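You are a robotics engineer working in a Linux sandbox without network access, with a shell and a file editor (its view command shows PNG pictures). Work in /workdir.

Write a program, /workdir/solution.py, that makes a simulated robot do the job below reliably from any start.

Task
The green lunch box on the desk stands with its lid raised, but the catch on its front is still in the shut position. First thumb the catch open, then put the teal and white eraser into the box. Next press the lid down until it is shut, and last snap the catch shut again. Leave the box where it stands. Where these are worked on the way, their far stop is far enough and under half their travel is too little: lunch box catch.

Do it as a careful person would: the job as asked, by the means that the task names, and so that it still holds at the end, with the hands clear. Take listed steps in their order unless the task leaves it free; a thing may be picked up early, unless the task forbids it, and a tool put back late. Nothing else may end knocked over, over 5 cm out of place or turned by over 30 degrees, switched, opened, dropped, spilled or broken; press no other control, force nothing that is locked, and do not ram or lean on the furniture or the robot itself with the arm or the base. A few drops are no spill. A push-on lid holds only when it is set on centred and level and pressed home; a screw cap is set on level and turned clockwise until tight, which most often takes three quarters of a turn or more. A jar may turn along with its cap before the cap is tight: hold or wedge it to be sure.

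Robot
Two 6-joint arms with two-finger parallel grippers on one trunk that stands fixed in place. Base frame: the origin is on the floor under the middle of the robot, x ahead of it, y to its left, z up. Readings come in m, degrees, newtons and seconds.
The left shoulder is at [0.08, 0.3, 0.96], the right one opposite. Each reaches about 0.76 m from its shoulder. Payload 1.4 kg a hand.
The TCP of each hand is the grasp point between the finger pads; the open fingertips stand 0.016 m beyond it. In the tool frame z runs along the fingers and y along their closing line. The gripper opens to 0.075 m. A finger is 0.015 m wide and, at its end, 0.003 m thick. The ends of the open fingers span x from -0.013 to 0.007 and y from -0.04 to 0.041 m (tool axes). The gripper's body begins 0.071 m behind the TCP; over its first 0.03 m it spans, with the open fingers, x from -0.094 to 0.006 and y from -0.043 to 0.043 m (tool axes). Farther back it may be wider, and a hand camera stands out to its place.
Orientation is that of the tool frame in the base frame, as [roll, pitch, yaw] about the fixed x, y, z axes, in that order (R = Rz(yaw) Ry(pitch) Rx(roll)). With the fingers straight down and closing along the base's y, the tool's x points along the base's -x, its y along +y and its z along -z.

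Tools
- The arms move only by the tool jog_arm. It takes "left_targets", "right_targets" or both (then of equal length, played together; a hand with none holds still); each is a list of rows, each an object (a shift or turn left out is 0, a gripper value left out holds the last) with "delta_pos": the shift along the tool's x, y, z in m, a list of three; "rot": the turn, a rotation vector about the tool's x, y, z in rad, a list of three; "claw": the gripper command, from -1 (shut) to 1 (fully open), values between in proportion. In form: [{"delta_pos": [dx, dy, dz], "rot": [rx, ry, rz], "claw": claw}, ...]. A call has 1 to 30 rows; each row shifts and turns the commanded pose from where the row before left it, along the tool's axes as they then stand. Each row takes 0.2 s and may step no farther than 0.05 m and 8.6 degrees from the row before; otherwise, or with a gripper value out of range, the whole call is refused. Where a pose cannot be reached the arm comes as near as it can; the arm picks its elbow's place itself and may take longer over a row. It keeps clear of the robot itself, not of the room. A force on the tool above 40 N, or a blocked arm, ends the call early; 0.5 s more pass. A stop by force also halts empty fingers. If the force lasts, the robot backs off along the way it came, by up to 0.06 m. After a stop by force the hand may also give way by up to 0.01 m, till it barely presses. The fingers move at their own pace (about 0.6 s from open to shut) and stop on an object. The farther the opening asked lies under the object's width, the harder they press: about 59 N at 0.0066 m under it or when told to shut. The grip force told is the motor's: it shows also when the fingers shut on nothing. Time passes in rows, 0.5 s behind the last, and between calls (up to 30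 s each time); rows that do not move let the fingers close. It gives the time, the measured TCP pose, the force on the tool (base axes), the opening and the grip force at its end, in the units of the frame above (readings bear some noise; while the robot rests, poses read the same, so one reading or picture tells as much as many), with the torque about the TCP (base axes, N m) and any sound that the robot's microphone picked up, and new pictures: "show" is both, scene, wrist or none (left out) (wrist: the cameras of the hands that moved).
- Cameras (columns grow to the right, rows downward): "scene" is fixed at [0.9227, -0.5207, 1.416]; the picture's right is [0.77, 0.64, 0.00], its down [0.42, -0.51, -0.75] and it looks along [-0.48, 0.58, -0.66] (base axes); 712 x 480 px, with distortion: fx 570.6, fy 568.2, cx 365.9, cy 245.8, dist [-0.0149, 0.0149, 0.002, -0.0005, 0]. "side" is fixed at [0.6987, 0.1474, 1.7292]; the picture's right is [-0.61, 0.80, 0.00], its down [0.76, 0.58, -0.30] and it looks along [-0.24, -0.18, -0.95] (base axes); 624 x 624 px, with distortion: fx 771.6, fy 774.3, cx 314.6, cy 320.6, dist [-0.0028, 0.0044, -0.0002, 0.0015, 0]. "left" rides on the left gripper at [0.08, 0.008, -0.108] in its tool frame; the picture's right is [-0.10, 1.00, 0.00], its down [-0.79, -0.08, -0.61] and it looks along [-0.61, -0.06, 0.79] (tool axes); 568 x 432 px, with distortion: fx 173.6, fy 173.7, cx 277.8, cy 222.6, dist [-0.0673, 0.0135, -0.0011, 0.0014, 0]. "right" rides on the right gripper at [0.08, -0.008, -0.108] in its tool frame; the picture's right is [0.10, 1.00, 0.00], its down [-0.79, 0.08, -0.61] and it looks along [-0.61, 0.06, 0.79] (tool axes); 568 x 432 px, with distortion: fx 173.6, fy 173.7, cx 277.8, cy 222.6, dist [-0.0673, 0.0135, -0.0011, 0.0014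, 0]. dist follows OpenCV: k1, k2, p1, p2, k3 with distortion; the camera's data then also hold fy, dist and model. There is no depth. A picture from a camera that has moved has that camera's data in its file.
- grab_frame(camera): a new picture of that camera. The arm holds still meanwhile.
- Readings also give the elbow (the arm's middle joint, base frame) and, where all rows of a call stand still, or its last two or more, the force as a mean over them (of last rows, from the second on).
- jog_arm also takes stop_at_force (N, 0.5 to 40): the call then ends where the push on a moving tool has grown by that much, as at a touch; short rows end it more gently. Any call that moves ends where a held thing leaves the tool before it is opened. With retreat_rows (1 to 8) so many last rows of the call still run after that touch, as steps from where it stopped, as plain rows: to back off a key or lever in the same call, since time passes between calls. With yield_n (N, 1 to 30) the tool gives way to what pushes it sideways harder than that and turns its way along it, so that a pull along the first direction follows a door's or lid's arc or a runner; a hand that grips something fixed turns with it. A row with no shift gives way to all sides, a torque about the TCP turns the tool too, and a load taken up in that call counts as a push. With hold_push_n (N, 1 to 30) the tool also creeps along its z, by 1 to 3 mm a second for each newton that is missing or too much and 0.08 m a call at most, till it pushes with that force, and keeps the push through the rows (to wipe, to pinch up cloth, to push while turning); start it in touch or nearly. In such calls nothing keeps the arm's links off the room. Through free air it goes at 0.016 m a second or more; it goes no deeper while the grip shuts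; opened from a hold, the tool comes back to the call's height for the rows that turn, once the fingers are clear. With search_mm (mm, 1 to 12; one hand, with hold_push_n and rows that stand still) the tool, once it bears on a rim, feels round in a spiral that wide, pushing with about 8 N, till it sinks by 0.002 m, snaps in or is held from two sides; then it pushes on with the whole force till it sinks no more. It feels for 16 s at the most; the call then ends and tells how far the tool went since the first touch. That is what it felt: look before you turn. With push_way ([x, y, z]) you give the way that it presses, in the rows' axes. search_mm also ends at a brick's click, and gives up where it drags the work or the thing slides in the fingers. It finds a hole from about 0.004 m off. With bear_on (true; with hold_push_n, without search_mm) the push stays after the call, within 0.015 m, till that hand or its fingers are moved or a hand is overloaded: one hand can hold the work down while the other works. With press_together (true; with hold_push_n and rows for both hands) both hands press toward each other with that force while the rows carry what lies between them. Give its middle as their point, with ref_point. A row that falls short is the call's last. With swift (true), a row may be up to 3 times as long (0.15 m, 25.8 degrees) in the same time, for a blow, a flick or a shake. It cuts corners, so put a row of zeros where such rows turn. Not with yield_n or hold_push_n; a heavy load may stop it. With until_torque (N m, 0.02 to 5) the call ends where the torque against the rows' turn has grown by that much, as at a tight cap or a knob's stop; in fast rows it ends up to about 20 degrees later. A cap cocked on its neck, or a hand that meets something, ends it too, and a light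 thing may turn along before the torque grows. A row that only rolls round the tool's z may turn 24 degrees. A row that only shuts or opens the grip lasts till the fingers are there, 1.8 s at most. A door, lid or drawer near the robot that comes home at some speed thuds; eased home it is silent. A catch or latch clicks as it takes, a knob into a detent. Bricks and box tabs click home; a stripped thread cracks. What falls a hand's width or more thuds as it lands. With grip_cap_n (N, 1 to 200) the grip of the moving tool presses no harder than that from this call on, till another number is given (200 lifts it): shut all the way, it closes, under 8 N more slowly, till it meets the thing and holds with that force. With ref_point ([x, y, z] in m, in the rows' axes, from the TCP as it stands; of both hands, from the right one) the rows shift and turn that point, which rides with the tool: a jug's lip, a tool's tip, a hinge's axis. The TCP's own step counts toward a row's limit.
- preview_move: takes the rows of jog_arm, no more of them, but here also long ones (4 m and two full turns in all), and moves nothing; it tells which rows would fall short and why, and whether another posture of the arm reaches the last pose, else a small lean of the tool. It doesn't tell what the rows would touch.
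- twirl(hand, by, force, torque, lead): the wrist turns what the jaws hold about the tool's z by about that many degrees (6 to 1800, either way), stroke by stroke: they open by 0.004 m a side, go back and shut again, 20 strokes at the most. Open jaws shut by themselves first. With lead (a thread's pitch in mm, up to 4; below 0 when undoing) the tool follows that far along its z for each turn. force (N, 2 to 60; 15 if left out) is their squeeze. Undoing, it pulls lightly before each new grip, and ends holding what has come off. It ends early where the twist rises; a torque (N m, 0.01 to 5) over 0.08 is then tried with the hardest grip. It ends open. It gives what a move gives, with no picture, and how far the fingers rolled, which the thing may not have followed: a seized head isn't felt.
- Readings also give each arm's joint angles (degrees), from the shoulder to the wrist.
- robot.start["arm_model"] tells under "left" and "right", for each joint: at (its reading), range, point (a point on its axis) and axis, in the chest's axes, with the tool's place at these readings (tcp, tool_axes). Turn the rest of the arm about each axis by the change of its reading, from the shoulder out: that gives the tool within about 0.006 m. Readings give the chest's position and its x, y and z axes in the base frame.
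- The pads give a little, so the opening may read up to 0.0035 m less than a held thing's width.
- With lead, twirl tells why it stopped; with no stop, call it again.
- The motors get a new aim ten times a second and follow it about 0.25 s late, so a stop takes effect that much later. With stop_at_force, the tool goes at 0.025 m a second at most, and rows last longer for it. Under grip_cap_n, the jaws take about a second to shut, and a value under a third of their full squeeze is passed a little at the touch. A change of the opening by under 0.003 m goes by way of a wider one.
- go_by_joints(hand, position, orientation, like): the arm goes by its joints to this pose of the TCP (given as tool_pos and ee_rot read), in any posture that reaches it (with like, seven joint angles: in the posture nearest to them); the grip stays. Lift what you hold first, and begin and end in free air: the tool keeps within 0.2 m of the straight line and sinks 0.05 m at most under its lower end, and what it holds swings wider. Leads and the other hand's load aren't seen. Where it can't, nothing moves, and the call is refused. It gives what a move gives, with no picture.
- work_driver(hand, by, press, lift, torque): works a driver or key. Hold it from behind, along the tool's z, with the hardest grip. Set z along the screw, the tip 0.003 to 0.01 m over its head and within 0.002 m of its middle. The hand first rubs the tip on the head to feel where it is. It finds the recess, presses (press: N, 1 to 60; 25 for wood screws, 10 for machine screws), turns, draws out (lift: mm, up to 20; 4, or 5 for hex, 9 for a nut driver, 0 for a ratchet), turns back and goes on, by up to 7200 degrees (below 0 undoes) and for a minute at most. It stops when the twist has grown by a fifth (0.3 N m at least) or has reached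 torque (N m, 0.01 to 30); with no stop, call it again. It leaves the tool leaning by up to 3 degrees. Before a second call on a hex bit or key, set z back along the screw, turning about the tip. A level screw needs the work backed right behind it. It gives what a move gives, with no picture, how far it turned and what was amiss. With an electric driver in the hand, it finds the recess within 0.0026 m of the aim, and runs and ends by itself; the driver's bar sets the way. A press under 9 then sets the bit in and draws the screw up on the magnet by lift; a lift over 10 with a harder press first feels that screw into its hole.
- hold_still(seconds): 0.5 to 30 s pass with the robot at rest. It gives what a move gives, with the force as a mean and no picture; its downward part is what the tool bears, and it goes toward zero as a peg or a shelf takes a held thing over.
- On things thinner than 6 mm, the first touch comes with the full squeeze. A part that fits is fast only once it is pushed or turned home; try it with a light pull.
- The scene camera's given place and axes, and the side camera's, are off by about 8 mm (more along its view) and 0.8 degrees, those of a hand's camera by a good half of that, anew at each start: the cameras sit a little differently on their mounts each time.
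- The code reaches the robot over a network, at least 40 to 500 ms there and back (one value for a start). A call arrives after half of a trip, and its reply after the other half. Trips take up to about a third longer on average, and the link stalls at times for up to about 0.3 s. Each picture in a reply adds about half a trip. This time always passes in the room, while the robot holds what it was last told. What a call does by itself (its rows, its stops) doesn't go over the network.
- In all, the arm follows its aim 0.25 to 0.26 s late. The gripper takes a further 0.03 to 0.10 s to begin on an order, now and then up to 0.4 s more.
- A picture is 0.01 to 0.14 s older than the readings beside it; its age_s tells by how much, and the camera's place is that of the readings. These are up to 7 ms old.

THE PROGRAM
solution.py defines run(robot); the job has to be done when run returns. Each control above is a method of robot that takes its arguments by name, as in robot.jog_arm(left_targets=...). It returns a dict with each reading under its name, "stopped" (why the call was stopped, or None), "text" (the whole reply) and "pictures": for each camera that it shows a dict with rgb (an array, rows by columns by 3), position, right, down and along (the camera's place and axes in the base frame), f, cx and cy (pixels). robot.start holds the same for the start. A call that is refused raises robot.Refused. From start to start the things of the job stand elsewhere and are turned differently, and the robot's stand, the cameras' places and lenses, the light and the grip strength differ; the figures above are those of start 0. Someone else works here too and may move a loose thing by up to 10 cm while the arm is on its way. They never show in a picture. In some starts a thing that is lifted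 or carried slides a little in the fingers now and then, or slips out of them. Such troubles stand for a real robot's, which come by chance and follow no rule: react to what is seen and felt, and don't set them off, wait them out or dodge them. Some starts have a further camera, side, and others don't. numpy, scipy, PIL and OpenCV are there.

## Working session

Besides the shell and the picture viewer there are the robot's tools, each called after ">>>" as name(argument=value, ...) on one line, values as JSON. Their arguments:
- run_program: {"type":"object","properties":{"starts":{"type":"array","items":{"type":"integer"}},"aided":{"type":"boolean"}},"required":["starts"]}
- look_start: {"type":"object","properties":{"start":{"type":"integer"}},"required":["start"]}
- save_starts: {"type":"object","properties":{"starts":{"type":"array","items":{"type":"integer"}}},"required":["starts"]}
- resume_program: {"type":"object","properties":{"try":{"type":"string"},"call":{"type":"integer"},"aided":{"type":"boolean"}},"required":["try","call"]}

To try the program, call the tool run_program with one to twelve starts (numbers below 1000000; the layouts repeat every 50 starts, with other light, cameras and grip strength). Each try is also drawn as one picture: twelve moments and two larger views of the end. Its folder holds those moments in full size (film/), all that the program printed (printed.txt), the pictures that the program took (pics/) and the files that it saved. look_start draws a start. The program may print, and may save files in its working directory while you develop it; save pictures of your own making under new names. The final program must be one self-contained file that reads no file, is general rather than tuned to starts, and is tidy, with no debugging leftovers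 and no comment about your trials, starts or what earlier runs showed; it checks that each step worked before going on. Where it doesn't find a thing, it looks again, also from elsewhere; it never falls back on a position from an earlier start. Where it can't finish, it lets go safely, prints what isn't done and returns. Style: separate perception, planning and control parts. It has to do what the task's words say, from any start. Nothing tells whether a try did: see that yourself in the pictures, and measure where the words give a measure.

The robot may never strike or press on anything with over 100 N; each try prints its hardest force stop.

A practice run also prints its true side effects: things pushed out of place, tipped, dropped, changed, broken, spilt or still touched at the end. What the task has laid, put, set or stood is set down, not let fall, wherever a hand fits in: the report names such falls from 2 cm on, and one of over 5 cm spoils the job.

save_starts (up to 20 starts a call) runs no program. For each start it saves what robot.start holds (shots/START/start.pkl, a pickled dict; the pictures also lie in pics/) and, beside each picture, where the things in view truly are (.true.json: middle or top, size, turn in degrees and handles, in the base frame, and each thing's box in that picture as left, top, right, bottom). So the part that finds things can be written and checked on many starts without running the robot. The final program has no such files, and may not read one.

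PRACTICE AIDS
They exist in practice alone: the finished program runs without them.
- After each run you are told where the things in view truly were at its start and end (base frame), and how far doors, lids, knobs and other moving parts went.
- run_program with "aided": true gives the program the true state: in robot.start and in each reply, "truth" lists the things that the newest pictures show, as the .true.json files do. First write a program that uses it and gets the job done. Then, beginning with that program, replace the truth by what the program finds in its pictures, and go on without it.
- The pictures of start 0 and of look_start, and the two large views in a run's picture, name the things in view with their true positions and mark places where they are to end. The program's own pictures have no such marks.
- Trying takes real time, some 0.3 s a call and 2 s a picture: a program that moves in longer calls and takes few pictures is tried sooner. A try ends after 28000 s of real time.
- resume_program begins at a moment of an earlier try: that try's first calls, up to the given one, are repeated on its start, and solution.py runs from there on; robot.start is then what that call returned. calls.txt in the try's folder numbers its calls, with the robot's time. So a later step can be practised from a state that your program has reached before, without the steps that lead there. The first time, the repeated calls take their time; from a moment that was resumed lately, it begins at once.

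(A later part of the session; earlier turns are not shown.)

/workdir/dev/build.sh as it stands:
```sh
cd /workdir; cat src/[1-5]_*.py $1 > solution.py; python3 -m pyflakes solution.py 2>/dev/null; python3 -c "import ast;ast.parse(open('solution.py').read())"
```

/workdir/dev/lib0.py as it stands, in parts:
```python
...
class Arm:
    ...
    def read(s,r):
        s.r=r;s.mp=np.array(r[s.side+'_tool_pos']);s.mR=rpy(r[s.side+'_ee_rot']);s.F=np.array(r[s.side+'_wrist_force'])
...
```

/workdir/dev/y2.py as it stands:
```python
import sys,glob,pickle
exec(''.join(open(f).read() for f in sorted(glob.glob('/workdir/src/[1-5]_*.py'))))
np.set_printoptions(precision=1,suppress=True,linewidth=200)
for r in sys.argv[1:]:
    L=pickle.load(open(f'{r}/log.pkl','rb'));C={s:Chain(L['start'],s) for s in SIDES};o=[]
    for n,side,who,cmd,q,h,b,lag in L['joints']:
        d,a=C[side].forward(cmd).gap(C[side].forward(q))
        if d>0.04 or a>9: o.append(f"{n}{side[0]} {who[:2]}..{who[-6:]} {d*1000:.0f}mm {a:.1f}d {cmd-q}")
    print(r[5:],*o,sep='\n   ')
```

>>> run_program(starts=[615,161,143,144,146,171,194,178,198,177], aided=true)

```text
start 615: the program ran to its end; ended at 102 s after 48 calls; force stops 0; side effects: none; picture: runs/047_start615/film.png
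truly, at the start (base frame, m): lunch box catch middle [0.448, -0.145, 0.807], turned to 0.0 degrees (shut 0.0, open 80.0); eraser middle [0.658, 0.154, 0.766], turned -133.0 degrees; lunch box middle [0.526, -0.14, 0.781], turned -87.0 degrees; lunch box lid middle [0.6, -0.136, 0.881], turned to 75.0 degrees (shut 0.0, open 105.0); toy car middle [0.691, 0.39, 0.773], turned -70.0 degrees; rear wheel middle [0.684, 0.41, 0.766], turned to 0.0 degrees (shut 0.0, open 360.0); front wheel middle [0.698, 0.37, 0.766], turned to 0.0 degrees (shut 0.0, open 360.0); coin middle [0.75, 0.25, 0.761], turned -90.0 degrees; tumbler middle [0.78, -0.27, 0.806], turned -90.0 degrees; letter block middle [0.801, 0.35, 0.777], turned -102.0 degrees; pencil middle [0.751, 0.09, 0.764], turned -8.0 degrees; sponge middle [0.77, -0.51, 0.778]
truly, at the end (base frame, m): lunch box catch middle [0.436, -0.145, 0.787], turned to 80.0 degrees (shut 0.0, open 80.0); eraser middle [0.658, 0.154, 0.766], turned -133.0 degrees; lunch box middle [0.525, -0.14, 0.781], turned -87.0 degrees; lunch box lid middle [0.637, -0.134, 0.87], turned to 105.0 degrees (shut 0.0, open 105.0); rear wheel middle [0.684, 0.41, 0.766], turned to 0.0 degrees (shut 0.0, open 360.0); toy car middle [0.691, 0.39, 0.773], turned -70.0 degrees; front wheel middle [0.698, 0.37, 0.766], turned to 0.0 degrees (shut 0.0, open 360.0)
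truly, parts that move: lunch box catch turns from 0 (shut) to 80 (open) degrees: 0 at the start, 0 to 80 on the way, 80 at the end; lunch box lid turns from 0 (shut) to 105 (open) degrees: 75 at the start, 75 to 105 on the way, 105 at the end; rear wheel turns from 0 (shut) to 360 (open) degrees: 0 at the start, 0 to 0 on the way, 0 at the end; front wheel turns from 0 (shut) to 360 (open) degrees: 0 at the start, 0 to 0 on the way, 0 at the end
Done: the eraser is in the lunch box, and lid and catch are shut.
sounds [] calls 48 real 304

start 161: the program ran to its end; ended at 119 s after 50 calls; force stops 0; side effects: none; picture: runs/047_start161/film.png
truly, at the start (base frame, m): lunch box catch middle [0.493, -0.216, 0.807], turned to 0.0 degrees (shut 0.0, open 80.0); eraser middle [0.567, 0.143, 0.766], turned -171.0 degrees; lunch box middle [0.571, -0.215, 0.781], turned -90.0 degrees; lunch box lid middle [0.645, -0.214, 0.881], turned to 75.0 degrees (shut 0.0, open 105.0); rear wheel middle [0.743, 0.317, 0.766], turned to 0.0 degrees (shut 0.0, open 360.0); toy car middle [0.75, 0.297, 0.773], turned -70.0 degrees; front wheel middle [0.757, 0.277, 0.766], turned to 0.0 degrees (shut 0.0, open 360.0); coin middle [0.75, 0.2, 0.761], turned -90.0 degrees; tumbler middle [0.78, -0.32, 0.806], turned -90.0 degrees
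truly, at the end (base frame, m): lunch box catch middle [0.482, -0.215, 0.787], turned to 80.0 degrees (shut 0.0, open 80.0); eraser middle [0.567, 0.143, 0.766], turned -171.0 degrees; lunch box middle [0.571, -0.215, 0.781], turned -90.0 degrees; lunch box lid middle [0.683, -0.215, 0.87], turned to 105.0 degrees (shut 0.0, open 105.0); rear wheel middle [0.743, 0.317, 0.766], turned to 0.0 degrees (shut 0.0, open 360.0)
truly, parts that move: lunch box catch turns from 0 (shut) to 80 (open) degrees: 0 at the start, 0 to 80 on the way, 80 at the end; lunch box lid turns from 0 (shut) to 105 (open) degrees: 75 at the start, 75 to 105 on the way, 105 at the end; rear wheel turns from 0 (shut) to 360 (open) degrees: 0 at the start, 0 to 0 on the way, 0 at the end; front wheel turns from 0 (shut) to 360 (open) degrees: 0 at the start, 0 to 0 on the way, 0 at the end
Done: the eraser is in the lunch box, and lid and catch are shut.
sounds [] calls 50 real 288

start 143: the program ran to its end; ended at 103 s after 48 calls; force stops 0; side effects: none; picture: runs/047_start143/film.png
truly, at the start (base frame, m): lunch box catch middle [0.338, -0.098, 0.807], turned to 0.0 degrees (shut 0.0, open 80.0); eraser middle [0.531, 0.085, 0.766], turned 175.0 degrees; lunch box middle [0.416, -0.088, 0.781], turned -83.0 degrees; lunch box lid middle [0.489, -0.079, 0.881], turned to 75.0 degrees (shut 0.0, open 105.0); toy car middle [0.604, 0.39, 0.773], turned -70.0 degrees; front wheel middle [0.611, 0.37, 0.766], turned to 0.0 degrees (shut 0.0, open 360.0); rear wheel middle [0.597, 0.41, 0.766], turned to 0.0 degrees (shut 0.0, open 360.0); coin middle [0.65, 0.25, 0.761], turned -90.0 degrees; tumbler middle [0.68, -0.27, 0.806], turned -90.0 degrees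; letter block middle [0.714, 0.35, 0.777], turned -102.0 degrees; pencil middle [0.664, 0.09, 0.764], turned -8.0 degrees; coin middle [0.73, 0.25, 0.761], turned -90.0 degrees; sponge middle [0.67, -0.51, 0.778]; coin middle [0.74, 0.195, 0.761], turned -90.0 degrees; water bottle middle [0.78, -0.37, 0.866], turned -90.0 degrees; notebook middle [0.679, -0.05, 0.766], turned -86.0 degrees
truly, at the end (base frame, m): lunch box catch middle [0.327, -0.099, 0.787], turned to 80.0 degrees (shut 0.0, open 80.0); eraser middle [0.531, 0.085, 0.766], turned 175.0 degrees; lunch box middle [0.416, -0.088, 0.781], turned -83.0 degrees; lunch box lid middle [0.527, -0.073, 0.87], turned to 105.0 degrees (shut 0.0, open 105.0); rear wheel middle [0.597, 0.41, 0.766], turned to 0.0 degrees (shut 0.0, open 360.0); toy car middle [0.604, 0.39, 0.773], turned -70.0 degrees; front wheel middle [0.611, 0.37, 0.766], turned to 0.0 degrees (shut 0.0, open 360.0); coin middle [0.65, 0.25, 0.761], turned -90.0 degrees; tumbler middle [0.68, -0.27, 0.806], turned -90.0 degrees; sponge middle [0.67, -0.51, 0.778]; letter block middle [0.714, 0.35, 0.777], turned -102.0 degrees; baseball cap middle [0.695, 0.537, 0.811], turned -65.0 degrees
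truly, parts that move: lunch box catch turns from 0 (shut) to 80 (open) degrees: 0 at the start, 0 to 80 on the way, 80 at the end; lunch box lid turns from 0 (shut) to 105 (open) degrees: 75 at the start, 75 to 105 on the way, 105 at the end; front wheel turns from 0 (shut) to 360 (open) degrees: 0 at the start, 0 to 0 on the way, 0 at the end; rear wheel turns from 0 (shut) to 360 (open) degrees: 0 at the start, 0 to 0 on the way, 0 at the end
Done: the eraser is in the lunch box, and lid and catch are shut.
sounds [] calls 48 real 319

start 144: the program ran to its end; ended at 83 s after 46 calls; force stops 0; side effects: none; picture: runs/047_start144/film.png
truly, at the start (base frame, m): lunch box catch middle [0.549, -0.219, 0.807], turned to 0.0 degrees (shut 0.0, open 80.0); eraser middle [0.526, 0.109, 0.766], turned -12.0 degrees; lunch box middle [0.627, -0.217, 0.781], turned -88.0 degrees; lunch box lid middle [0.701, -0.215, 0.881], turned to 75.0 degrees (shut 0.0, open 105.0); coin middle [0.75, 0.2, 0.761], turned -90.0 degrees; tumbler middle [0.78, -0.32, 0.806], turned -90.0 degrees; rear wheel middle [0.791, 0.36, 0.766], turned to 0.0 degrees (shut 0.0, open 360.0); toy car middle [0.798, 0.34, 0.773], turned -70.0 degrees; front wheel middle [0.805, 0.32, 0.766], turned to 0.0 degrees (shut 0.0, open 360.0)
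truly, at the end (base frame, m): lunch box catch middle [0.535, -0.218, 0.787], turned to 80.0 degrees (shut 0.0, open 80.0); eraser middle [0.526, 0.109, 0.766], turned -12.0 degrees; lunch box middle [0.625, -0.217, 0.781], turned -89.0 degrees; lunch box lid middle [0.736, -0.215, 0.87], turned to 105.0 degrees (shut 0.0, open 105.0)
truly, parts that move: lunch box catch turns from 0 (shut) to 80 (open) degrees: 0 at the start, 0 to 80 on the way, 80 at the end; lunch box lid turns from 0 (shut) to 105 (open) degrees: 75 at the start, 75 to 105 on the way, 105 at the end; rear wheel turns from 0 (shut) to 360 (open) degrees: 0 at the start, 0 to 0 on the way, 0 at the end; front wheel turns from 0 (shut) to 360 (open) degrees: 0 at the start, 0 to 0 on the way, 0 at the end
Done: the eraser is in the lunch box, and lid and catch are shut.
sounds [] calls 46 real 188

start 146: the program ran to its end; ended at 86 s after 47 calls; force stops 0; side effects: none; picture: runs/047_start146/film.png
truly, at the start (base frame, m): lunch box catch middle [0.54, -0.284, 0.807], turned to 0.0 degrees (shut 0.0, open 80.0); eraser middle [0.691, 0.085, 0.766], turned -70.0 degrees; lunch box middle [0.618, -0.274, 0.781], turned -83.0 degrees; lunch box lid middle [0.691, -0.265, 0.881], turned to 75.0 degrees (shut 0.0, open 105.0); coin middle [0.75, 0.2, 0.761], turned -90.0 degrees; tumbler middle [0.78, -0.32, 0.806], turned -90.0 degrees; rear wheel middle [0.782, 0.36, 0.766], turned to 0.0 degrees (shut 0.0, open 360.0); toy car middle [0.789, 0.34, 0.773], turned -70.0 degrees; front wheel middle [0.796, 0.32, 0.766], turned to 0.0 degrees (shut 0.0, open 360.0)
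truly, at the end (base frame, m): lunch box catch middle [0.529, -0.285, 0.787], turned to 80.0 degrees (shut 0.0, open 80.0); eraser middle [0.691, 0.085, 0.766], turned -70.0 degrees; lunch box middle [0.618, -0.274, 0.781], turned -83.0 degrees; lunch box lid middle [0.729, -0.26, 0.87], turned to 105.0 degrees (shut 0.0, open 105.0)
truly, parts that move: lunch box catch turns from 0 (shut) to 80 (open) degrees: 0 at the start, 0 to 80 on the way, 80 at the end; lunch box lid turns from 0 (shut) to 105 (open) degrees: 75 at the start, 75 to 105 on the way, 105 at the end; rear wheel turns from 0 (shut) to 360 (open) degrees: 0 at the start, 0 to 0 on the way, 0 at the end; front wheel turns from 0 (shut) to 360 (open) degrees: 0 at the start, 0 to 0 on the way, 0 at the end
Done: the eraser is in the lunch box, and lid and catch are shut.
sounds [] calls 47 real 233

start 171: the program ran to its end; ended at 94 s after 46 calls; force stops 0; side effects: none; picture: runs/047_start171/film.png
truly, at the start (base frame, m): lunch box catch middle [0.501, -0.191, 0.807], turned to 0.0 degrees (shut 0.0, open 80.0); eraser middle [0.444, 0.042, 0.766], turned -118.0 degrees; lunch box middle [0.579, -0.189, 0.781], turned -89.0 degrees; lunch box lid middle [0.653, -0.187, 0.881], turned to 75.0 degrees (shut 0.0, open 105.0); coin middle [0.7, 0.2, 0.761], turned -90.0 degrees; tumbler middle [0.73, -0.32, 0.806], turned -90.0 degrees; rear wheel middle [0.743, 0.36, 0.766], turned to 0.0 degrees (shut 0.0, open 360.0); toy car middle [0.75, 0.34, 0.773], turned -70.0 degrees; front wheel middle [0.757, 0.32, 0.766], turned to 0.0 degrees (shut 0.0, open 360.0); coin middle [0.78, 0.2, 0.761], turned -90.0 degrees; sponge middle [0.72, -0.56, 0.778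]; coin middle [0.79, 0.145, 0.761], turned -90.0 degrees
truly, at the end (base frame, m): lunch box catch middle [0.489, -0.191, 0.787], turned to 80.0 degrees (shut 0.0, open 80.0); eraser middle [0.444, 0.042, 0.766], turned -118.0 degrees; lunch box middle [0.578, -0.189, 0.781], turned -89.0 degrees; lunch box lid middle [0.69, -0.187, 0.87], turned to 105.0 degrees (shut 0.0, open 105.0); tumbler middle [0.73, -0.32, 0.806], turned -90.0 degrees; coin middle [0.7, 0.2, 0.761], turned -90.0 degrees; rear wheel middle [0.743, 0.36, 0.766], turned to 0.0 degrees (shut 0.0, open 360.0)
truly, parts that move: lunch box catch turns from 0 (shut) to 80 (open) degrees: 0 at the start, 0 to 80 on the way, 80 at the end; lunch box lid turns from 0 (shut) to 105 (open) degrees: 75 at the start, 75 to 105 on the way, 105 at the end; rear wheel turns from 0 (shut) to 360 (open) degrees: 0 at the start, 0 to 0 on the way, 0 at the end; front wheel turns from 0 (shut) to 360 (open) degrees: 0 at the start, 0 to 0 on the way, 0 at the end
Done: the eraser is in the lunch box, and lid and catch are shut.
sounds [] calls 46 real 262

start 194: the program ran to its end; ended at 94 s after 50 calls; force stops 0; side effects: none; picture: runs/047_start194/film.png
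truly, at the start (base frame, m): lunch box catch middle [0.549, -0.219, 0.807], turned to 0.0 degrees (shut 0.0, open 80.0); eraser middle [0.526, 0.109, 0.766], turned -12.0 degrees; lunch box middle [0.627, -0.217, 0.781], turned -88.0 degrees; lunch box lid middle [0.701, -0.215, 0.881], turned to 75.0 degrees (shut 0.0, open 105.0); coin middle [0.75, 0.2, 0.761], turned -90.0 degrees; tumbler middle [0.78, -0.32, 0.806], turned -90.0 degrees; rear wheel middle [0.791, 0.36, 0.766], turned to 0.0 degrees (shut 0.0, open 360.0); toy car middle [0.798, 0.34, 0.773], turned -70.0 degrees; front wheel middle [0.805, 0.32, 0.766], turned to 0.0 degrees (shut 0.0, open 360.0)
truly, at the end (base frame, m): lunch box catch middle [0.535, -0.219, 0.787], turned to 80.0 degrees (shut 0.0, open 80.0); eraser middle [0.526, 0.109, 0.766], turned -12.0 degrees; lunch box middle [0.625, -0.217, 0.781], turned -89.0 degrees; lunch box lid middle [0.737, -0.215, 0.87], turned to 105.0 degrees (shut 0.0, open 105.0)
truly, parts that move: lunch box catch turns from 0 (shut) to 80 (open) degrees: 0 at the start, 0 to 80 on the way, 80 at the end; lunch box lid turns from 0 (shut) to 105 (open) degrees: 75 at the start, 75 to 105 on the way, 105 at the end; rear wheel turns from 0 (shut) to 360 (open) degrees: 0 at the start, 0 to 0 on the way, 0 at the end; front wheel turns from 0 (shut) to 360 (open) degrees: 0 at the start, 0 to 0 on the way, 0 at the end
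Done: the eraser is in the lunch box, and lid and catch are shut.
sounds [] calls 50 real 250

start 178: the program ran to its end; ended at 105 s after 45 calls; force stops 0; side effects: none; picture: runs/047_start178/film.png
truly, at the start (base frame, m): lunch box catch middle [0.373, -0.147, 0.807], turned to 0.0 degrees (shut 0.0, open 80.0); eraser middle [0.508, 0.116, 0.766], turned 86.0 degrees; lunch box middle [0.45, -0.133, 0.781], turned -80.0 degrees; lunch box lid middle [0.523, -0.12, 0.881], turned to 75.0 degrees (shut 0.0, open 105.0); toy car middle [0.604, 0.39, 0.773], turned -70.0 degrees; front wheel middle [0.611, 0.37, 0.766], turned to 0.0 degrees (shut 0.0, open 360.0); rear wheel middle [0.597, 0.41, 0.766], turned to 0.0 degrees (shut 0.0, open 360.0); coin middle [0.65, 0.25, 0.761], turned -90.0 degrees; tumbler middle [0.68, -0.27, 0.806], turned -90.0 degrees; letter block middle [0.714, 0.35, 0.777], turned -102.0 degrees; pencil middle [0.664, 0.09, 0.764], turned -8.0 degrees; sponge middle [0.67, -0.51, 0.778]; coin middle [0.73, 0.25, 0.761], turned -90.0 degrees; coin middle [0.74, 0.195, 0.761], turned -90.0 degrees; water bottle middle [0.78, -0.37, 0.866], turned -90.0 degrees; notebook middle [0.679, -0.05, 0.766], turned -86.0 degrees
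truly, at the end (base frame, m): lunch box catch middle [0.362, -0.149, 0.787], turned to 80.0 degrees (shut 0.0, open 80.0); eraser middle [0.508, 0.116, 0.766], turned 86.0 degrees; lunch box middle [0.45, -0.133, 0.781], turned -80.0 degrees; lunch box lid middle [0.56, -0.113, 0.87], turned to 105.0 degrees (shut 0.0, open 105.0); rear wheel middle [0.597, 0.41, 0.766], turned to 0.0 degrees (shut 0.0, open 360.0); toy car middle [0.604, 0.39, 0.773], turned -70.0 degrees; front wheel middle [0.611, 0.37, 0.766], turned to 0.0 degrees (shut 0.0, open 360.0); coin middle [0.65, 0.25, 0.761], turned -90.0 degrees; tumbler middle [0.68, -0.27, 0.806], turned -90.0 degrees; sponge middle [0.67, -0.51, 0.778]; letter block middle [0.714, 0.35, 0.777], turned -102.0 degrees; baseball cap middle [0.695, 0.537, 0.811], turned -65.0 degrees; coin middle [0.73, 0.25, 0.761], turned -90.0 degrees
truly, parts that move: lunch box catch turns from 0 (shut) to 80 (open) degrees: 0 at the start, 0 to 80 on the way, 80 at the end; lunch box lid turns from 0 (shut) to 105 (open) degrees: 75 at the start, 75 to 105 on the way, 105 at the end; front wheel turns from 0 (shut) to 360 (open) degrees: 0 at the start, 0 to 0 on the way, 0 at the end; rear wheel turns from 0 (shut) to 360 (open) degrees: 0 at the start, 0 to 0 on the way, 0 at the end
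Done: the eraser is in the lunch box, and lid and catch are shut.
sounds [] calls 45 real 326

start 198: the program ran to its end; ended at 106 s after 48 calls; force stops 0; side effects: none; picture: runs/047_start198/film.png
truly, at the start (base frame, m): lunch box catch middle [0.573, -0.039, 0.807], turned to 0.0 degrees (shut 0.0, open 80.0); eraser middle [0.569, 0.208, 0.766], turned 109.0 degrees; lunch box middle [0.65, -0.052, 0.781], turned -100.0 degrees; lunch box lid middle [0.723, -0.064, 0.881], turned to 75.0 degrees (shut 0.0, open 105.0); coin middle [0.75, 0.3, 0.761], turned -90.0 degrees; tumbler middle [0.78, -0.22, 0.806], turned -90.0 degrees; sponge middle [0.77, -0.46, 0.778]
truly, at the end (base frame, m): lunch box catch middle [0.562, -0.037, 0.787], turned to 80.0 degrees (shut 0.0, open 80.0); eraser middle [0.569, 0.208, 0.766], turned 109.0 degrees; lunch box middle [0.65, -0.052, 0.781], turned -99.0 degrees; lunch box lid middle [0.76, -0.07, 0.87], turned to 105.0 degrees (shut 0.0, open 105.0)
truly, parts that move: lunch box catch turns from 0 (shut) to 80 (open) degrees: 0 at the start, 0 to 80 on the way, 80 at the end; lunch box lid turns from 0 (shut) to 105 (open) degrees: 75 at the start, 75 to 105 on the way, 105 at the end
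Done: the eraser is in the lunch box, and lid and catch are shut.
sounds [] calls 48 real 286

start 177: the program ran to its end; ended at 123 s after 47 calls; force stops 0; side effects: none; picture: runs/047_start177/film.png
truly, at the start (base frame, m): lunch box catch middle [0.49, -0.128, 0.807], turned to 0.0 degrees (shut 0.0, open 80.0); eraser middle [0.665, 0.042, 0.766], turned -109.0 degrees; lunch box middle [0.566, -0.148, 0.781], turned -105.0 degrees; lunch box lid middle [0.637, -0.167, 0.881], turned to 75.0 degrees (shut 0.0, open 105.0); rear wheel middle [0.743, 0.386, 0.766], turned to 0.0 degrees (shut 0.0, open 360.0); toy car middle [0.75, 0.366, 0.773], turned -70.0 degrees; coin middle [0.75, 0.25, 0.761], turned -90.0 degrees; front wheel middle [0.757, 0.346, 0.766], turned to 0.0 degrees (shut 0.0, open 360.0); tumbler middle [0.78, -0.27, 0.806], turned -90.0 degrees; sponge middle [0.77, -0.51, 0.778]
truly, at the end (base frame, m): lunch box catch middle [0.479, -0.125, 0.787], turned to 80.0 degrees (shut 0.0, open 80.0); eraser middle [0.665, 0.042, 0.766], turned -109.0 degrees; lunch box middle [0.566, -0.148, 0.781], turned -105.0 degrees; lunch box lid middle [0.674, -0.176, 0.87], turned to 105.0 degrees (shut 0.0, open 105.0); toy car middle [0.75, 0.366, 0.773], turned -70.0 degrees
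truly, parts that move: lunch box catch turns from 0 (shut) to 80 (open) degrees: 0 at the start, 0 to 80 on the way, 80 at the end; lunch box lid turns from 0 (shut) to 105 (open) degrees: 75 at the start, 75 to 105 on the way, 105 at the end; rear wheel turns from 0 (shut) to 360 (open) degrees: 0 at the start, 0 to 0 on the way, 0 at the end; front wheel turns from 0 (shut) to 360 (open) degrees: 0 at the start, 0 to 0 on the way, 0 at the end
Done: the eraser is in the lunch box, and lid and catch are shut.
sounds [] calls 47 real 331
```

```bash
cd /workdir && python3 dev/y2.py runs/047_* | tr '\n' ' ' | sed 's/ 0[34][0-9]_start/\n&/g' | sed 's/\[[^]]*\]//g; s/   */ /g'; echo; sh dev/build.sh && cp solution.py dev/solution_v5.py && python3 -m pyflakes solution.py; python3 -c "import ast;ast.parse(open('/workdir/solution.py').read())"; sed -n 140,175p src/1_models.py; cat src/2_perception.py | head -330
```

```text
047_start143
 047_start144 19l oc..d_down 72mm 10.7d 33r oc..oc 46mm 8.8d 
 047_start146 19l oc..d_down 72mm 10.8d 
 047_start161 19l oc..d_down 70mm 10.9d 
 047_start171 19l oc..d_down 67mm 10.9d 33r oc..oc 44mm 8.2d 
 047_start177 19l oc..d_down 58mm 9.3d 
 047_start178 19l oc..d_down 44mm 8.3d 
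 047_start194 19l oc..d_down 73mm 10.7d 36r oc..oc 43mm 8.2d 37r oc..oc 58mm 10.7d 
 047_start198 19r oc..d_down 52mm 8.8d 
 047_start615 19l oc..d_down 60mm 10.3d 35r oc..oc 41mm 8.1d 
ERASER_BODY = cuboid((-ERASER_LENGTH / 2, -ERASER_WIDTH / 2, 0),
                     (ERASER_LENGTH / 2, ERASER_WIDTH / 2, ERASER_HEIGHT))

FULL_OPENING = 0.075
TIP = millimetres(1, 0, 15)
FINGER_EDGES = [(millimetres(-3.8, -0.5, 14.8), millimetres(-44.6, 1.7, -28), 14),
                (millimetres(6, 2.7, 13.8), millimetres(5.8, 7.5, -12.1), 6),
                (millimetres(5.8, 7.5, -12.1), millimetres(7, 24.4, -55.2), 10)]


def lid_pose(angle):
    return Pose.putting(HINGE, HINGE, about_y(angle))


def catch_pose(angle):
    return Pose.putting(PIVOT, PIVOT, about_y(-angle))


def box_solids(lid, catch):
    """Corners of the convex parts of the box, in the box frame."""
    lid, catch = lid_pose(lid), catch_pose(catch)
    return [BODY] + [lid.out(p) for p in LID_PARTS] + [catch.out(p) for p in CATCH_PARTS]


def beads(first, last, count):
    """Spheres (x, y, z, radius) strung between two that are given in millimetres."""
    return np.linspace(first, last, count) / 1000


FINGER = np.vstack([beads((3, 1.5, 14, 2), (2, 4, -12, 4), 6),
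                    beads((1, 5, -18, 5), (-4, 12, -58, 12), 5),
                    beads((-3, 1.5, 14, 2), (-43, 3, -28, 3), 8),
                    beads((-46, 5, -35, 5), (-72, 12, -60, 12), 4),
                    beads((-15, 5, -18, 5), (-40, 12, -58, 12), 4)])
PALM = np.vstack([beads((x, -41, z, 9), (x, 41, z, 9), 6) for x in (-89, 1) for z in (-73, -97)]
                 + [beads((-68, y, -84, 17), (-20, y, -84, 17), 3) for y in (-33, 33)])
# --------------------------------------------------------------------------------------
# Perception
# --------------------------------------------------------------------------------------

def tint(rgb, colour):
    """How green or teal each pixel is: in grey levels, and relative to its brightness."""
    r, g, b = np.moveaxis(rgb.astype(np.float32), -1, 0)
    if colour == "green":
        strength = g - np.maximum(r, b)
    else:
        strength = g - r - 1.5 * np.maximum(0, np.abs(b - g) - 0.15 * g)
    return strength, strength / (g + 15)


def whiteness(rgb):
    """The logarithm of each pixel's darkest channel, so that differences ignore shade."""
    return np.log(rgb.min(2) + 20.0)


class View:
    """One picture with its lens, its stated pose and the arms' readings."""

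    def __init__(self, name, picture, joints, openings):
        self.name, self.joints, self.openings = name, joints, openings
        self.rgb = picture["rgb"]
        axes = np.array([picture["right"], picture["down"], picture["along"]]).T
        self.stated = Pose(picture["position"], squared(axes))
        self.focal = np.array([picture["f"], picture.get("fy", picture["f"])])
        self.centre = np.array([picture["cx"], picture["cy"]])
        self.distortion = np.array(picture.get("dist", np.zeros(5)), float)
        self.tints = {colour: tint(self.rgb, colour) for colour in ("green", "teal")}
        self.free = np.ones(self.rgb.shape[:2], bool)

    def project(self, camera, points):
        """Pixels of points; those beside or behind the camera land outside the picture."""
        local = camera.into(points)
        depth = np.maximum(local[:, 2], np.hypot(local[:, 0], local[:, 1]) / 3.0 + 1e-6)
        x, y = local[:, 0] / depth, local[:, 1] / depth
        k1, k2, p1, p2, k3 = self.distortion
        r = x * x + y * y
        gain = 1 + r * (k1 + r * (k2 + r * k3))
        bent = np.c_[x * gain + 2 * p1 * x * y + p2 * (r + 2 * x * x),
                     y * gain + 2 * p2 * x * y + p1 * (r + 2 * y * y)]
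        return bent * self.focal + self.centre

    def paint(self, camera, solids):
        """Mask of the pixels that convex solids cover."""
        mask = np.zeros(self.free.shape, np.uint8)
        for corners in solids:
            if camera.into(corners)[:, 2].max() > 0.01:
                pixels = np.round(16 * self.project(camera, corners)).astype(np.int32)
                cv2.fillConvexPoly(mask, cv2.convexHull(pixels), 1, shift=4)
        return mask.view(bool)

    def shows(self, pixels):
        """Which pixels lie in the picture and are not covered by the robot."""
        return map_coordinates(self.free, pixels.T[::-1], order=0)


def cross_sections(image, pixels, normals, offsets):
    at = pixels[:, None] + offsets[None, :, None] * normals[:, None]
    return map_coordinates(image, [at[..., 1], at[..., 0]], order=1, cval=np.nan)


def normals_of(pixels, further):
    along = unit(further - pixels)
    return np.c_[along[:, 1], -along[:, 0]]


def peak_offsets(slope, score, offsets):
    """Sub-pixel place of the slope's peak where each row scores best, and that score."""
    rows, best = np.arange(len(slope)), np.clip(score.argmax(1), 1, len(offsets) - 2)
    a, b, c = slope[rows, best - 1], slope[rows, best], slope[rows, best + 1]
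    share = np.clip(0.5 * (a - c) / np.minimum(a - 2 * b + c, -1e-6), -1, 1)
    return offsets[best] + share * (offsets[1] - offsets[0]), score[rows, best]


def robust_step(residuals, x, prior, covariance, free, noise, outlier):
    """One Gauss-Newton step on x[free] under a Gaussian prior; gives state and covariance."""
    r, spread = residuals(x), np.sqrt(np.diag(covariance))
    J = np.zeros((len(r), len(x)))
    for k in free:
        J[:, k] = (residuals(x + 0.01 * spread[k] * np.eye(len(x))[k]) - r) / 0.01
    information = np.linalg.inv(covariance / np.outer(spread, spread))
    step = np.zeros(len(x))
    for _ in range(5):
        weight = 1 / (1 + ((r + J @ step) / outlier) ** 2) / noise ** 2
        after = np.linalg.inv(J.T @ (J * weight[:, None]) + information)
        step = -after @ (J.T @ (weight * r) + information @ ((x - prior) / spread))
    return x + step * spread, after * np.outer(spread, spread)


class Outline:
    """Points along the silhouette of a union of convex solids, as a camera sees it."""

    SPACING = 4.0
    TINT_LIMITS = {"green": (0.1, 0.1), "teal": (0.06, 0.16)}

    def __init__(self, view, camera, solids):
        samples, fences = [], []
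        for corners in solids:
            rays = unit(corners - camera.p)
            ahead = unit(rays.mean(0))
            down = unit(np.cross(ahead, camera.R[:, 0]))
            flat = rays @ np.array([np.cross(down, ahead), down, ahead]).T
            flat = flat[:, :2] / np.maximum(flat[:, 2:], 0.02)
            first = cv2.convexHull(flat.astype(np.float32), returnPoints=False).ravel()
            second = np.roll(first, -1)
            fence = np.cross(rays[first], rays[second])
            length = np.r_[0, np.cumsum(np.linalg.norm(fence, axis=1) * view.focal[0])]
            at = np.arange(self.SPACING / 2, length[-1], self.SPACING)
            k = np.searchsorted(length, at) - 1
            samples.append((first[k], second[k], (at - length[k]) / np.diff(length)[k]))
            fences.append(unit(fence))
        starts = np.cumsum([0] + [len(corners) for corners in solids])
        self.first = np.concatenate([s[0] + n for s, n in zip(samples, starts)])
        self.second = np.concatenate([s[1] + n for s, n in zip(samples, starts)])
        self.share = np.concatenate([s[2] for s in samples])
        owner = np.repeat(np.arange(len(solids)), [len(s[0]) for s in samples])
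        points = self.points(solids)
        keep, rays = view.shows(view.project(camera, points)), unit(points - camera.p)
        for k, fence in enumerate(fences):
            keep &= (owner == k) | ((rays @ fence.T).min(1) < -1.0 / view.focal[0])
        self.keep(keep)
        self.count = keep.sum()

    def keep(self, chosen):
        self.first, self.second = self.first[chosen], self.second[chosen]
        self.share = self.share[chosen]

    def points(self, solids, further=0.0):
        corners, share = np.vstack(solids), self.share[:, None] + further
        return corners[self.first] * (1 - share) + corners[self.second] * share

    def in_picture(self, view, camera, solids):
        """The points' pixels, and the outward normals there."""
        pixels = view.project(camera, self.points(solids))
        return pixels, normals_of(pixels, view.project(camera, self.points(solids, 0.01)))

    def match(self, view, camera, solids, colour, reach):
        """Keep the points that have the colour's edge within reach, and note the edges."""
        pixels, normals = self.in_picture(view, camera, solids)
        offsets = np.arange(-reach - 3, reach + 3.01, 0.5)
        strength, relative = (cross_sections(image, pixels, normals, offsets)
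                              for image in view.tints[colour])
        slope = -gaussian_filter1d(np.nan_to_num(strength), 1.5, axis=1, order=1)[:, 6:-6]
        inside, outside, offsets = relative[:, :-12], relative[:, 12:], offsets[6:-6]
        least_inside, most_outside = self.TINT_LIMITS[colour]
        border = (inside > least_inside) & (outside < most_outside) & (inside - outside > 0.1)
        score = border * slope * np.exp(-0.5 * (offsets / reach) ** 2)
        found, score = peak_offsets(slope, score, offsets)
        edges = pixels + found[:, None] * normals
        good = (score > 0.7) & view.shows(edges)
        self.keep(good)
        self.edges, self.normals = edges[good], normals[good]

    def misses(self, view, camera, solids):
        pixels = view.project(camera, self.points(solids))
        return ((pixels - self.edges) * self.normals).sum(1)


def finger_edge_points(opening, further=0.0):
    points = np.vstack([a + (b - a) * (np.linspace(0.08, 0.92, count)[:, None] + further)
                        for a, b, count in FINGER_EDGES]) + [0, opening / 2, 0]
    return np.vstack([points, points * [1, -1, 1]])


def calibrate_mount(views, stated):
    """A hand camera's pose in its tool frame, from its fingers at several openings."""
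    points = [finger_edge_points(view.openings[view.name]) for view in views]
    images = [np.sqrt(view.rgb.astype(np.float32) + 5) for view in views]

    def finger_slopes(k, camera, offsets):
        view = views[k]
        pixels = view.project(camera, points[k])
        further = finger_edge_points(view.openings[view.name], 0.01)
        normals = normals_of(pixels, view.project(camera, further))
        slopes = np.nan_to_num(np.linalg.norm(
            [[gaussian_filter1d(cross_sections(image[..., c], pixels, normals, offsets),
                                1.5, axis=1, order=1) for c in range(3)]
             for image in images], axis=1))
        background = np.median(np.delete(slopes, k, axis=0), axis=0)
        return pixels, normals, slopes[k], np.maximum(slopes[k] - background, 0)

    offsets = np.arange(-45, 45.01, 0.5)
    grid = np.array(list(itertools.product(np.arange(-0.016, 0.0161, 0.001), repeat=3)))
    score = np.zeros(len(grid))
    for k, view in enumerate(views):
        pixels, normals, _, own = finger_slopes(k, stated, offsets)
        rates = np.array([((view.project(stated.shifted(shift), points[k]) - pixels)
                           * normals).sum(1) / 0.001 for shift in 0.001 * np.eye(3)])
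        index = np.clip(np.round(2 * (grid @ rates - offsets[0])), 0, len(offsets) - 1)
        score += (own / (own + 0.15))[np.arange(len(own)), index.astype(int)].mean(1)

    x = np.r_[grid[score.argmax()], 0, 0, 0]
    covariance = np.diag([0.005] * 3 + [0.005] * 3) ** 2
    offsets = np.arange(-5, 5.01, 0.5)
    for _ in range(5):
        marks = []
        for k in range(len(views)):
            pixels, normals, slope, own = finger_slopes(k, stated.nudged(x), offsets)
            found, score = peak_offsets(slope, own * np.exp(-0.5 * (offsets / 2.5) ** 2),
                                        offsets)
            marks.append((pixels + found[:, None] * normals, normals, score > 0.04))

        def residuals(x):
            return np.concatenate(
                [((view.project(stated.nudged(x), at) - edges) * normals).sum(1)[good]
                 for view, at, (edges, normals, good) in zip(views, points, marks)])

        x = robust_step(residuals, x, np.zeros(6), covariance, range(6), 1.0, 0.7)[0]
    return stated.nudged(x)


class Sighting(NamedTuple):
    """A place where a view shows something like the eraser."""

    score: float
    place: np.ndarray
    yaw: float
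    view: View


def large_patches(mask, area):
    """The patches of a mask that have over so many cells or run out of its edge."""
    framed = np.pad(np.uint8(mask), 1, constant_values=1)
    _, patches, stats, _ = cv2.connectedComponentsWithStats(framed)
    large = (patches > 0) & (stats[patches, cv2.CC_STAT_AREA] > area)
    return (large | (patches == patches[0, 0]))[1:-1, 1:-1]


def sightings_near(sightings, place):
    return [seen for seen in sightings if np.linalg.norm((seen.place - place)[:2]) < 0.04]


def support(sightings):
    return sum(seen.score for seen in sightings)


class World:
    """A joint Gaussian estimate of the box, the eraser and the arms' and cameras' errors."""

    BOX, LID, CATCH, ERASER = [0, 1, 2, 3], 4, 5, [6, 7, 8]
    ERRORS = {"left": list(range(9, 18)), "right": list(range(18, 27)),
              "scene": list(range(27, 33)), "side": list(range(33, 39))}
    ARM_SPREAD = [0.7, 0.7, 0.7, 2.0, 2.0, 2.0, 0.003, 0.003, 0.003]
    CAMERA_SPREAD = [0.008, 0.008, 0.008, 0.012, 0.012, 0.012]

    def __init__(self, chains):
        self.chains, self.mounts = chains, {}
        self.x = np.zeros(39)
        self.x[2], self.x[self.LID] = DESK_HEIGHT, 75.0
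        self.P = np.diag([0.05, 0.05, 0.004, 20, 10, 10, 0.05, 0.05, 20]
                         + 2 * self.ARM_SPREAD + 2 * self.CAMERA_SPREAD) ** 2

    @property
    def lid(self):
        return self.x[self.LID]

    @property
    def catch(self):
        return self.x[self.CATCH]

    @property
    def desk(self):
        return self.x[2]

    @property
    def box_yaw(self):
        return self.x[3]

    def box(self, x=None):
        x = self.x if x is None else x
        return Pose(x[:3], about_z(x[3]))

    def eraser(self, x=None):
        x = self.x if x is None else x
        return Pose([x[6], x[7], x[2]], about_z(x[8]))

    def tool(self, side, q, x=None):
        """Where a tool truly is when its joints read q."""
        error = (self.x if x is None else x)[self.ERRORS[side]]
        return self.chains[side].forward(q + error[:6]).shifted(error[6:])

    def joints_for(self, side, pose):
        """The joint readings at which a tool truly has a pose."""
        error = self.x[self.ERRORS[side]]
        return self.chains[side].inverse(pose.shifted(-error[6:])) - error[:6]

    def camera(self, view, x=None):
        x = self.x if x is None else x
        if view.name in SIDES:
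            return self.tool(view.name, view.joints[view.name], x) @ self.mounts[view.name]
        return view.stated.nudged(x[self.ERRORS[view.name]])

    def in_box(self, points):
        """Whether points lie over the floor of the box."""
        return np.all(np.abs(self.box().into(points)[..., :2]) < (0.062, 0.098), axis=-1)

    def saved(self):
        return self.x.copy(), self.P.copy()

    def restore(self, saved):
        self.x, self.P = saved[0].copy(), saved[1].copy()

    def forget(self, index, spread):
        self.P[index, :] = self.P[:, index] = 0.0
        self.loosen(index, spread)

    def loosen(self, index, spread):
        self.P[index, index] += np.square(spread)

    def arm_moved(self, side, change):
        travel = np.abs(change)
        self.loosen(self.ERRORS[side], np.r_[0.05 + 0.01 * travel,
                                             np.full(3, 2e-4 + 1e-5 * travel.sum())])

    def box_touched(self):
        self.loosen(self.BOX, [0.004, 0.004, 0.0, 2.0])

    def mask_robot(self, view):
        """Mark the pixels in which an arm may hide the things."""
        parts, rim = [], np.vstack([np.eye(3), -np.eye(3)])
        for side in SIDES:
            tool = self.tool(side, view.joints[side])
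            hand = finger_spheres(view.openings[side]) + [PALM, WRIST[1:3]]
            if side != view.name:
                hand += [WRIST, CAMERA_STALK]
                parts += self.chains[side].link_spheres(view.joints[side])
            parts += [placed(tool, spheres) for spheres in hand]
python3.13: No module named pyflakes
```

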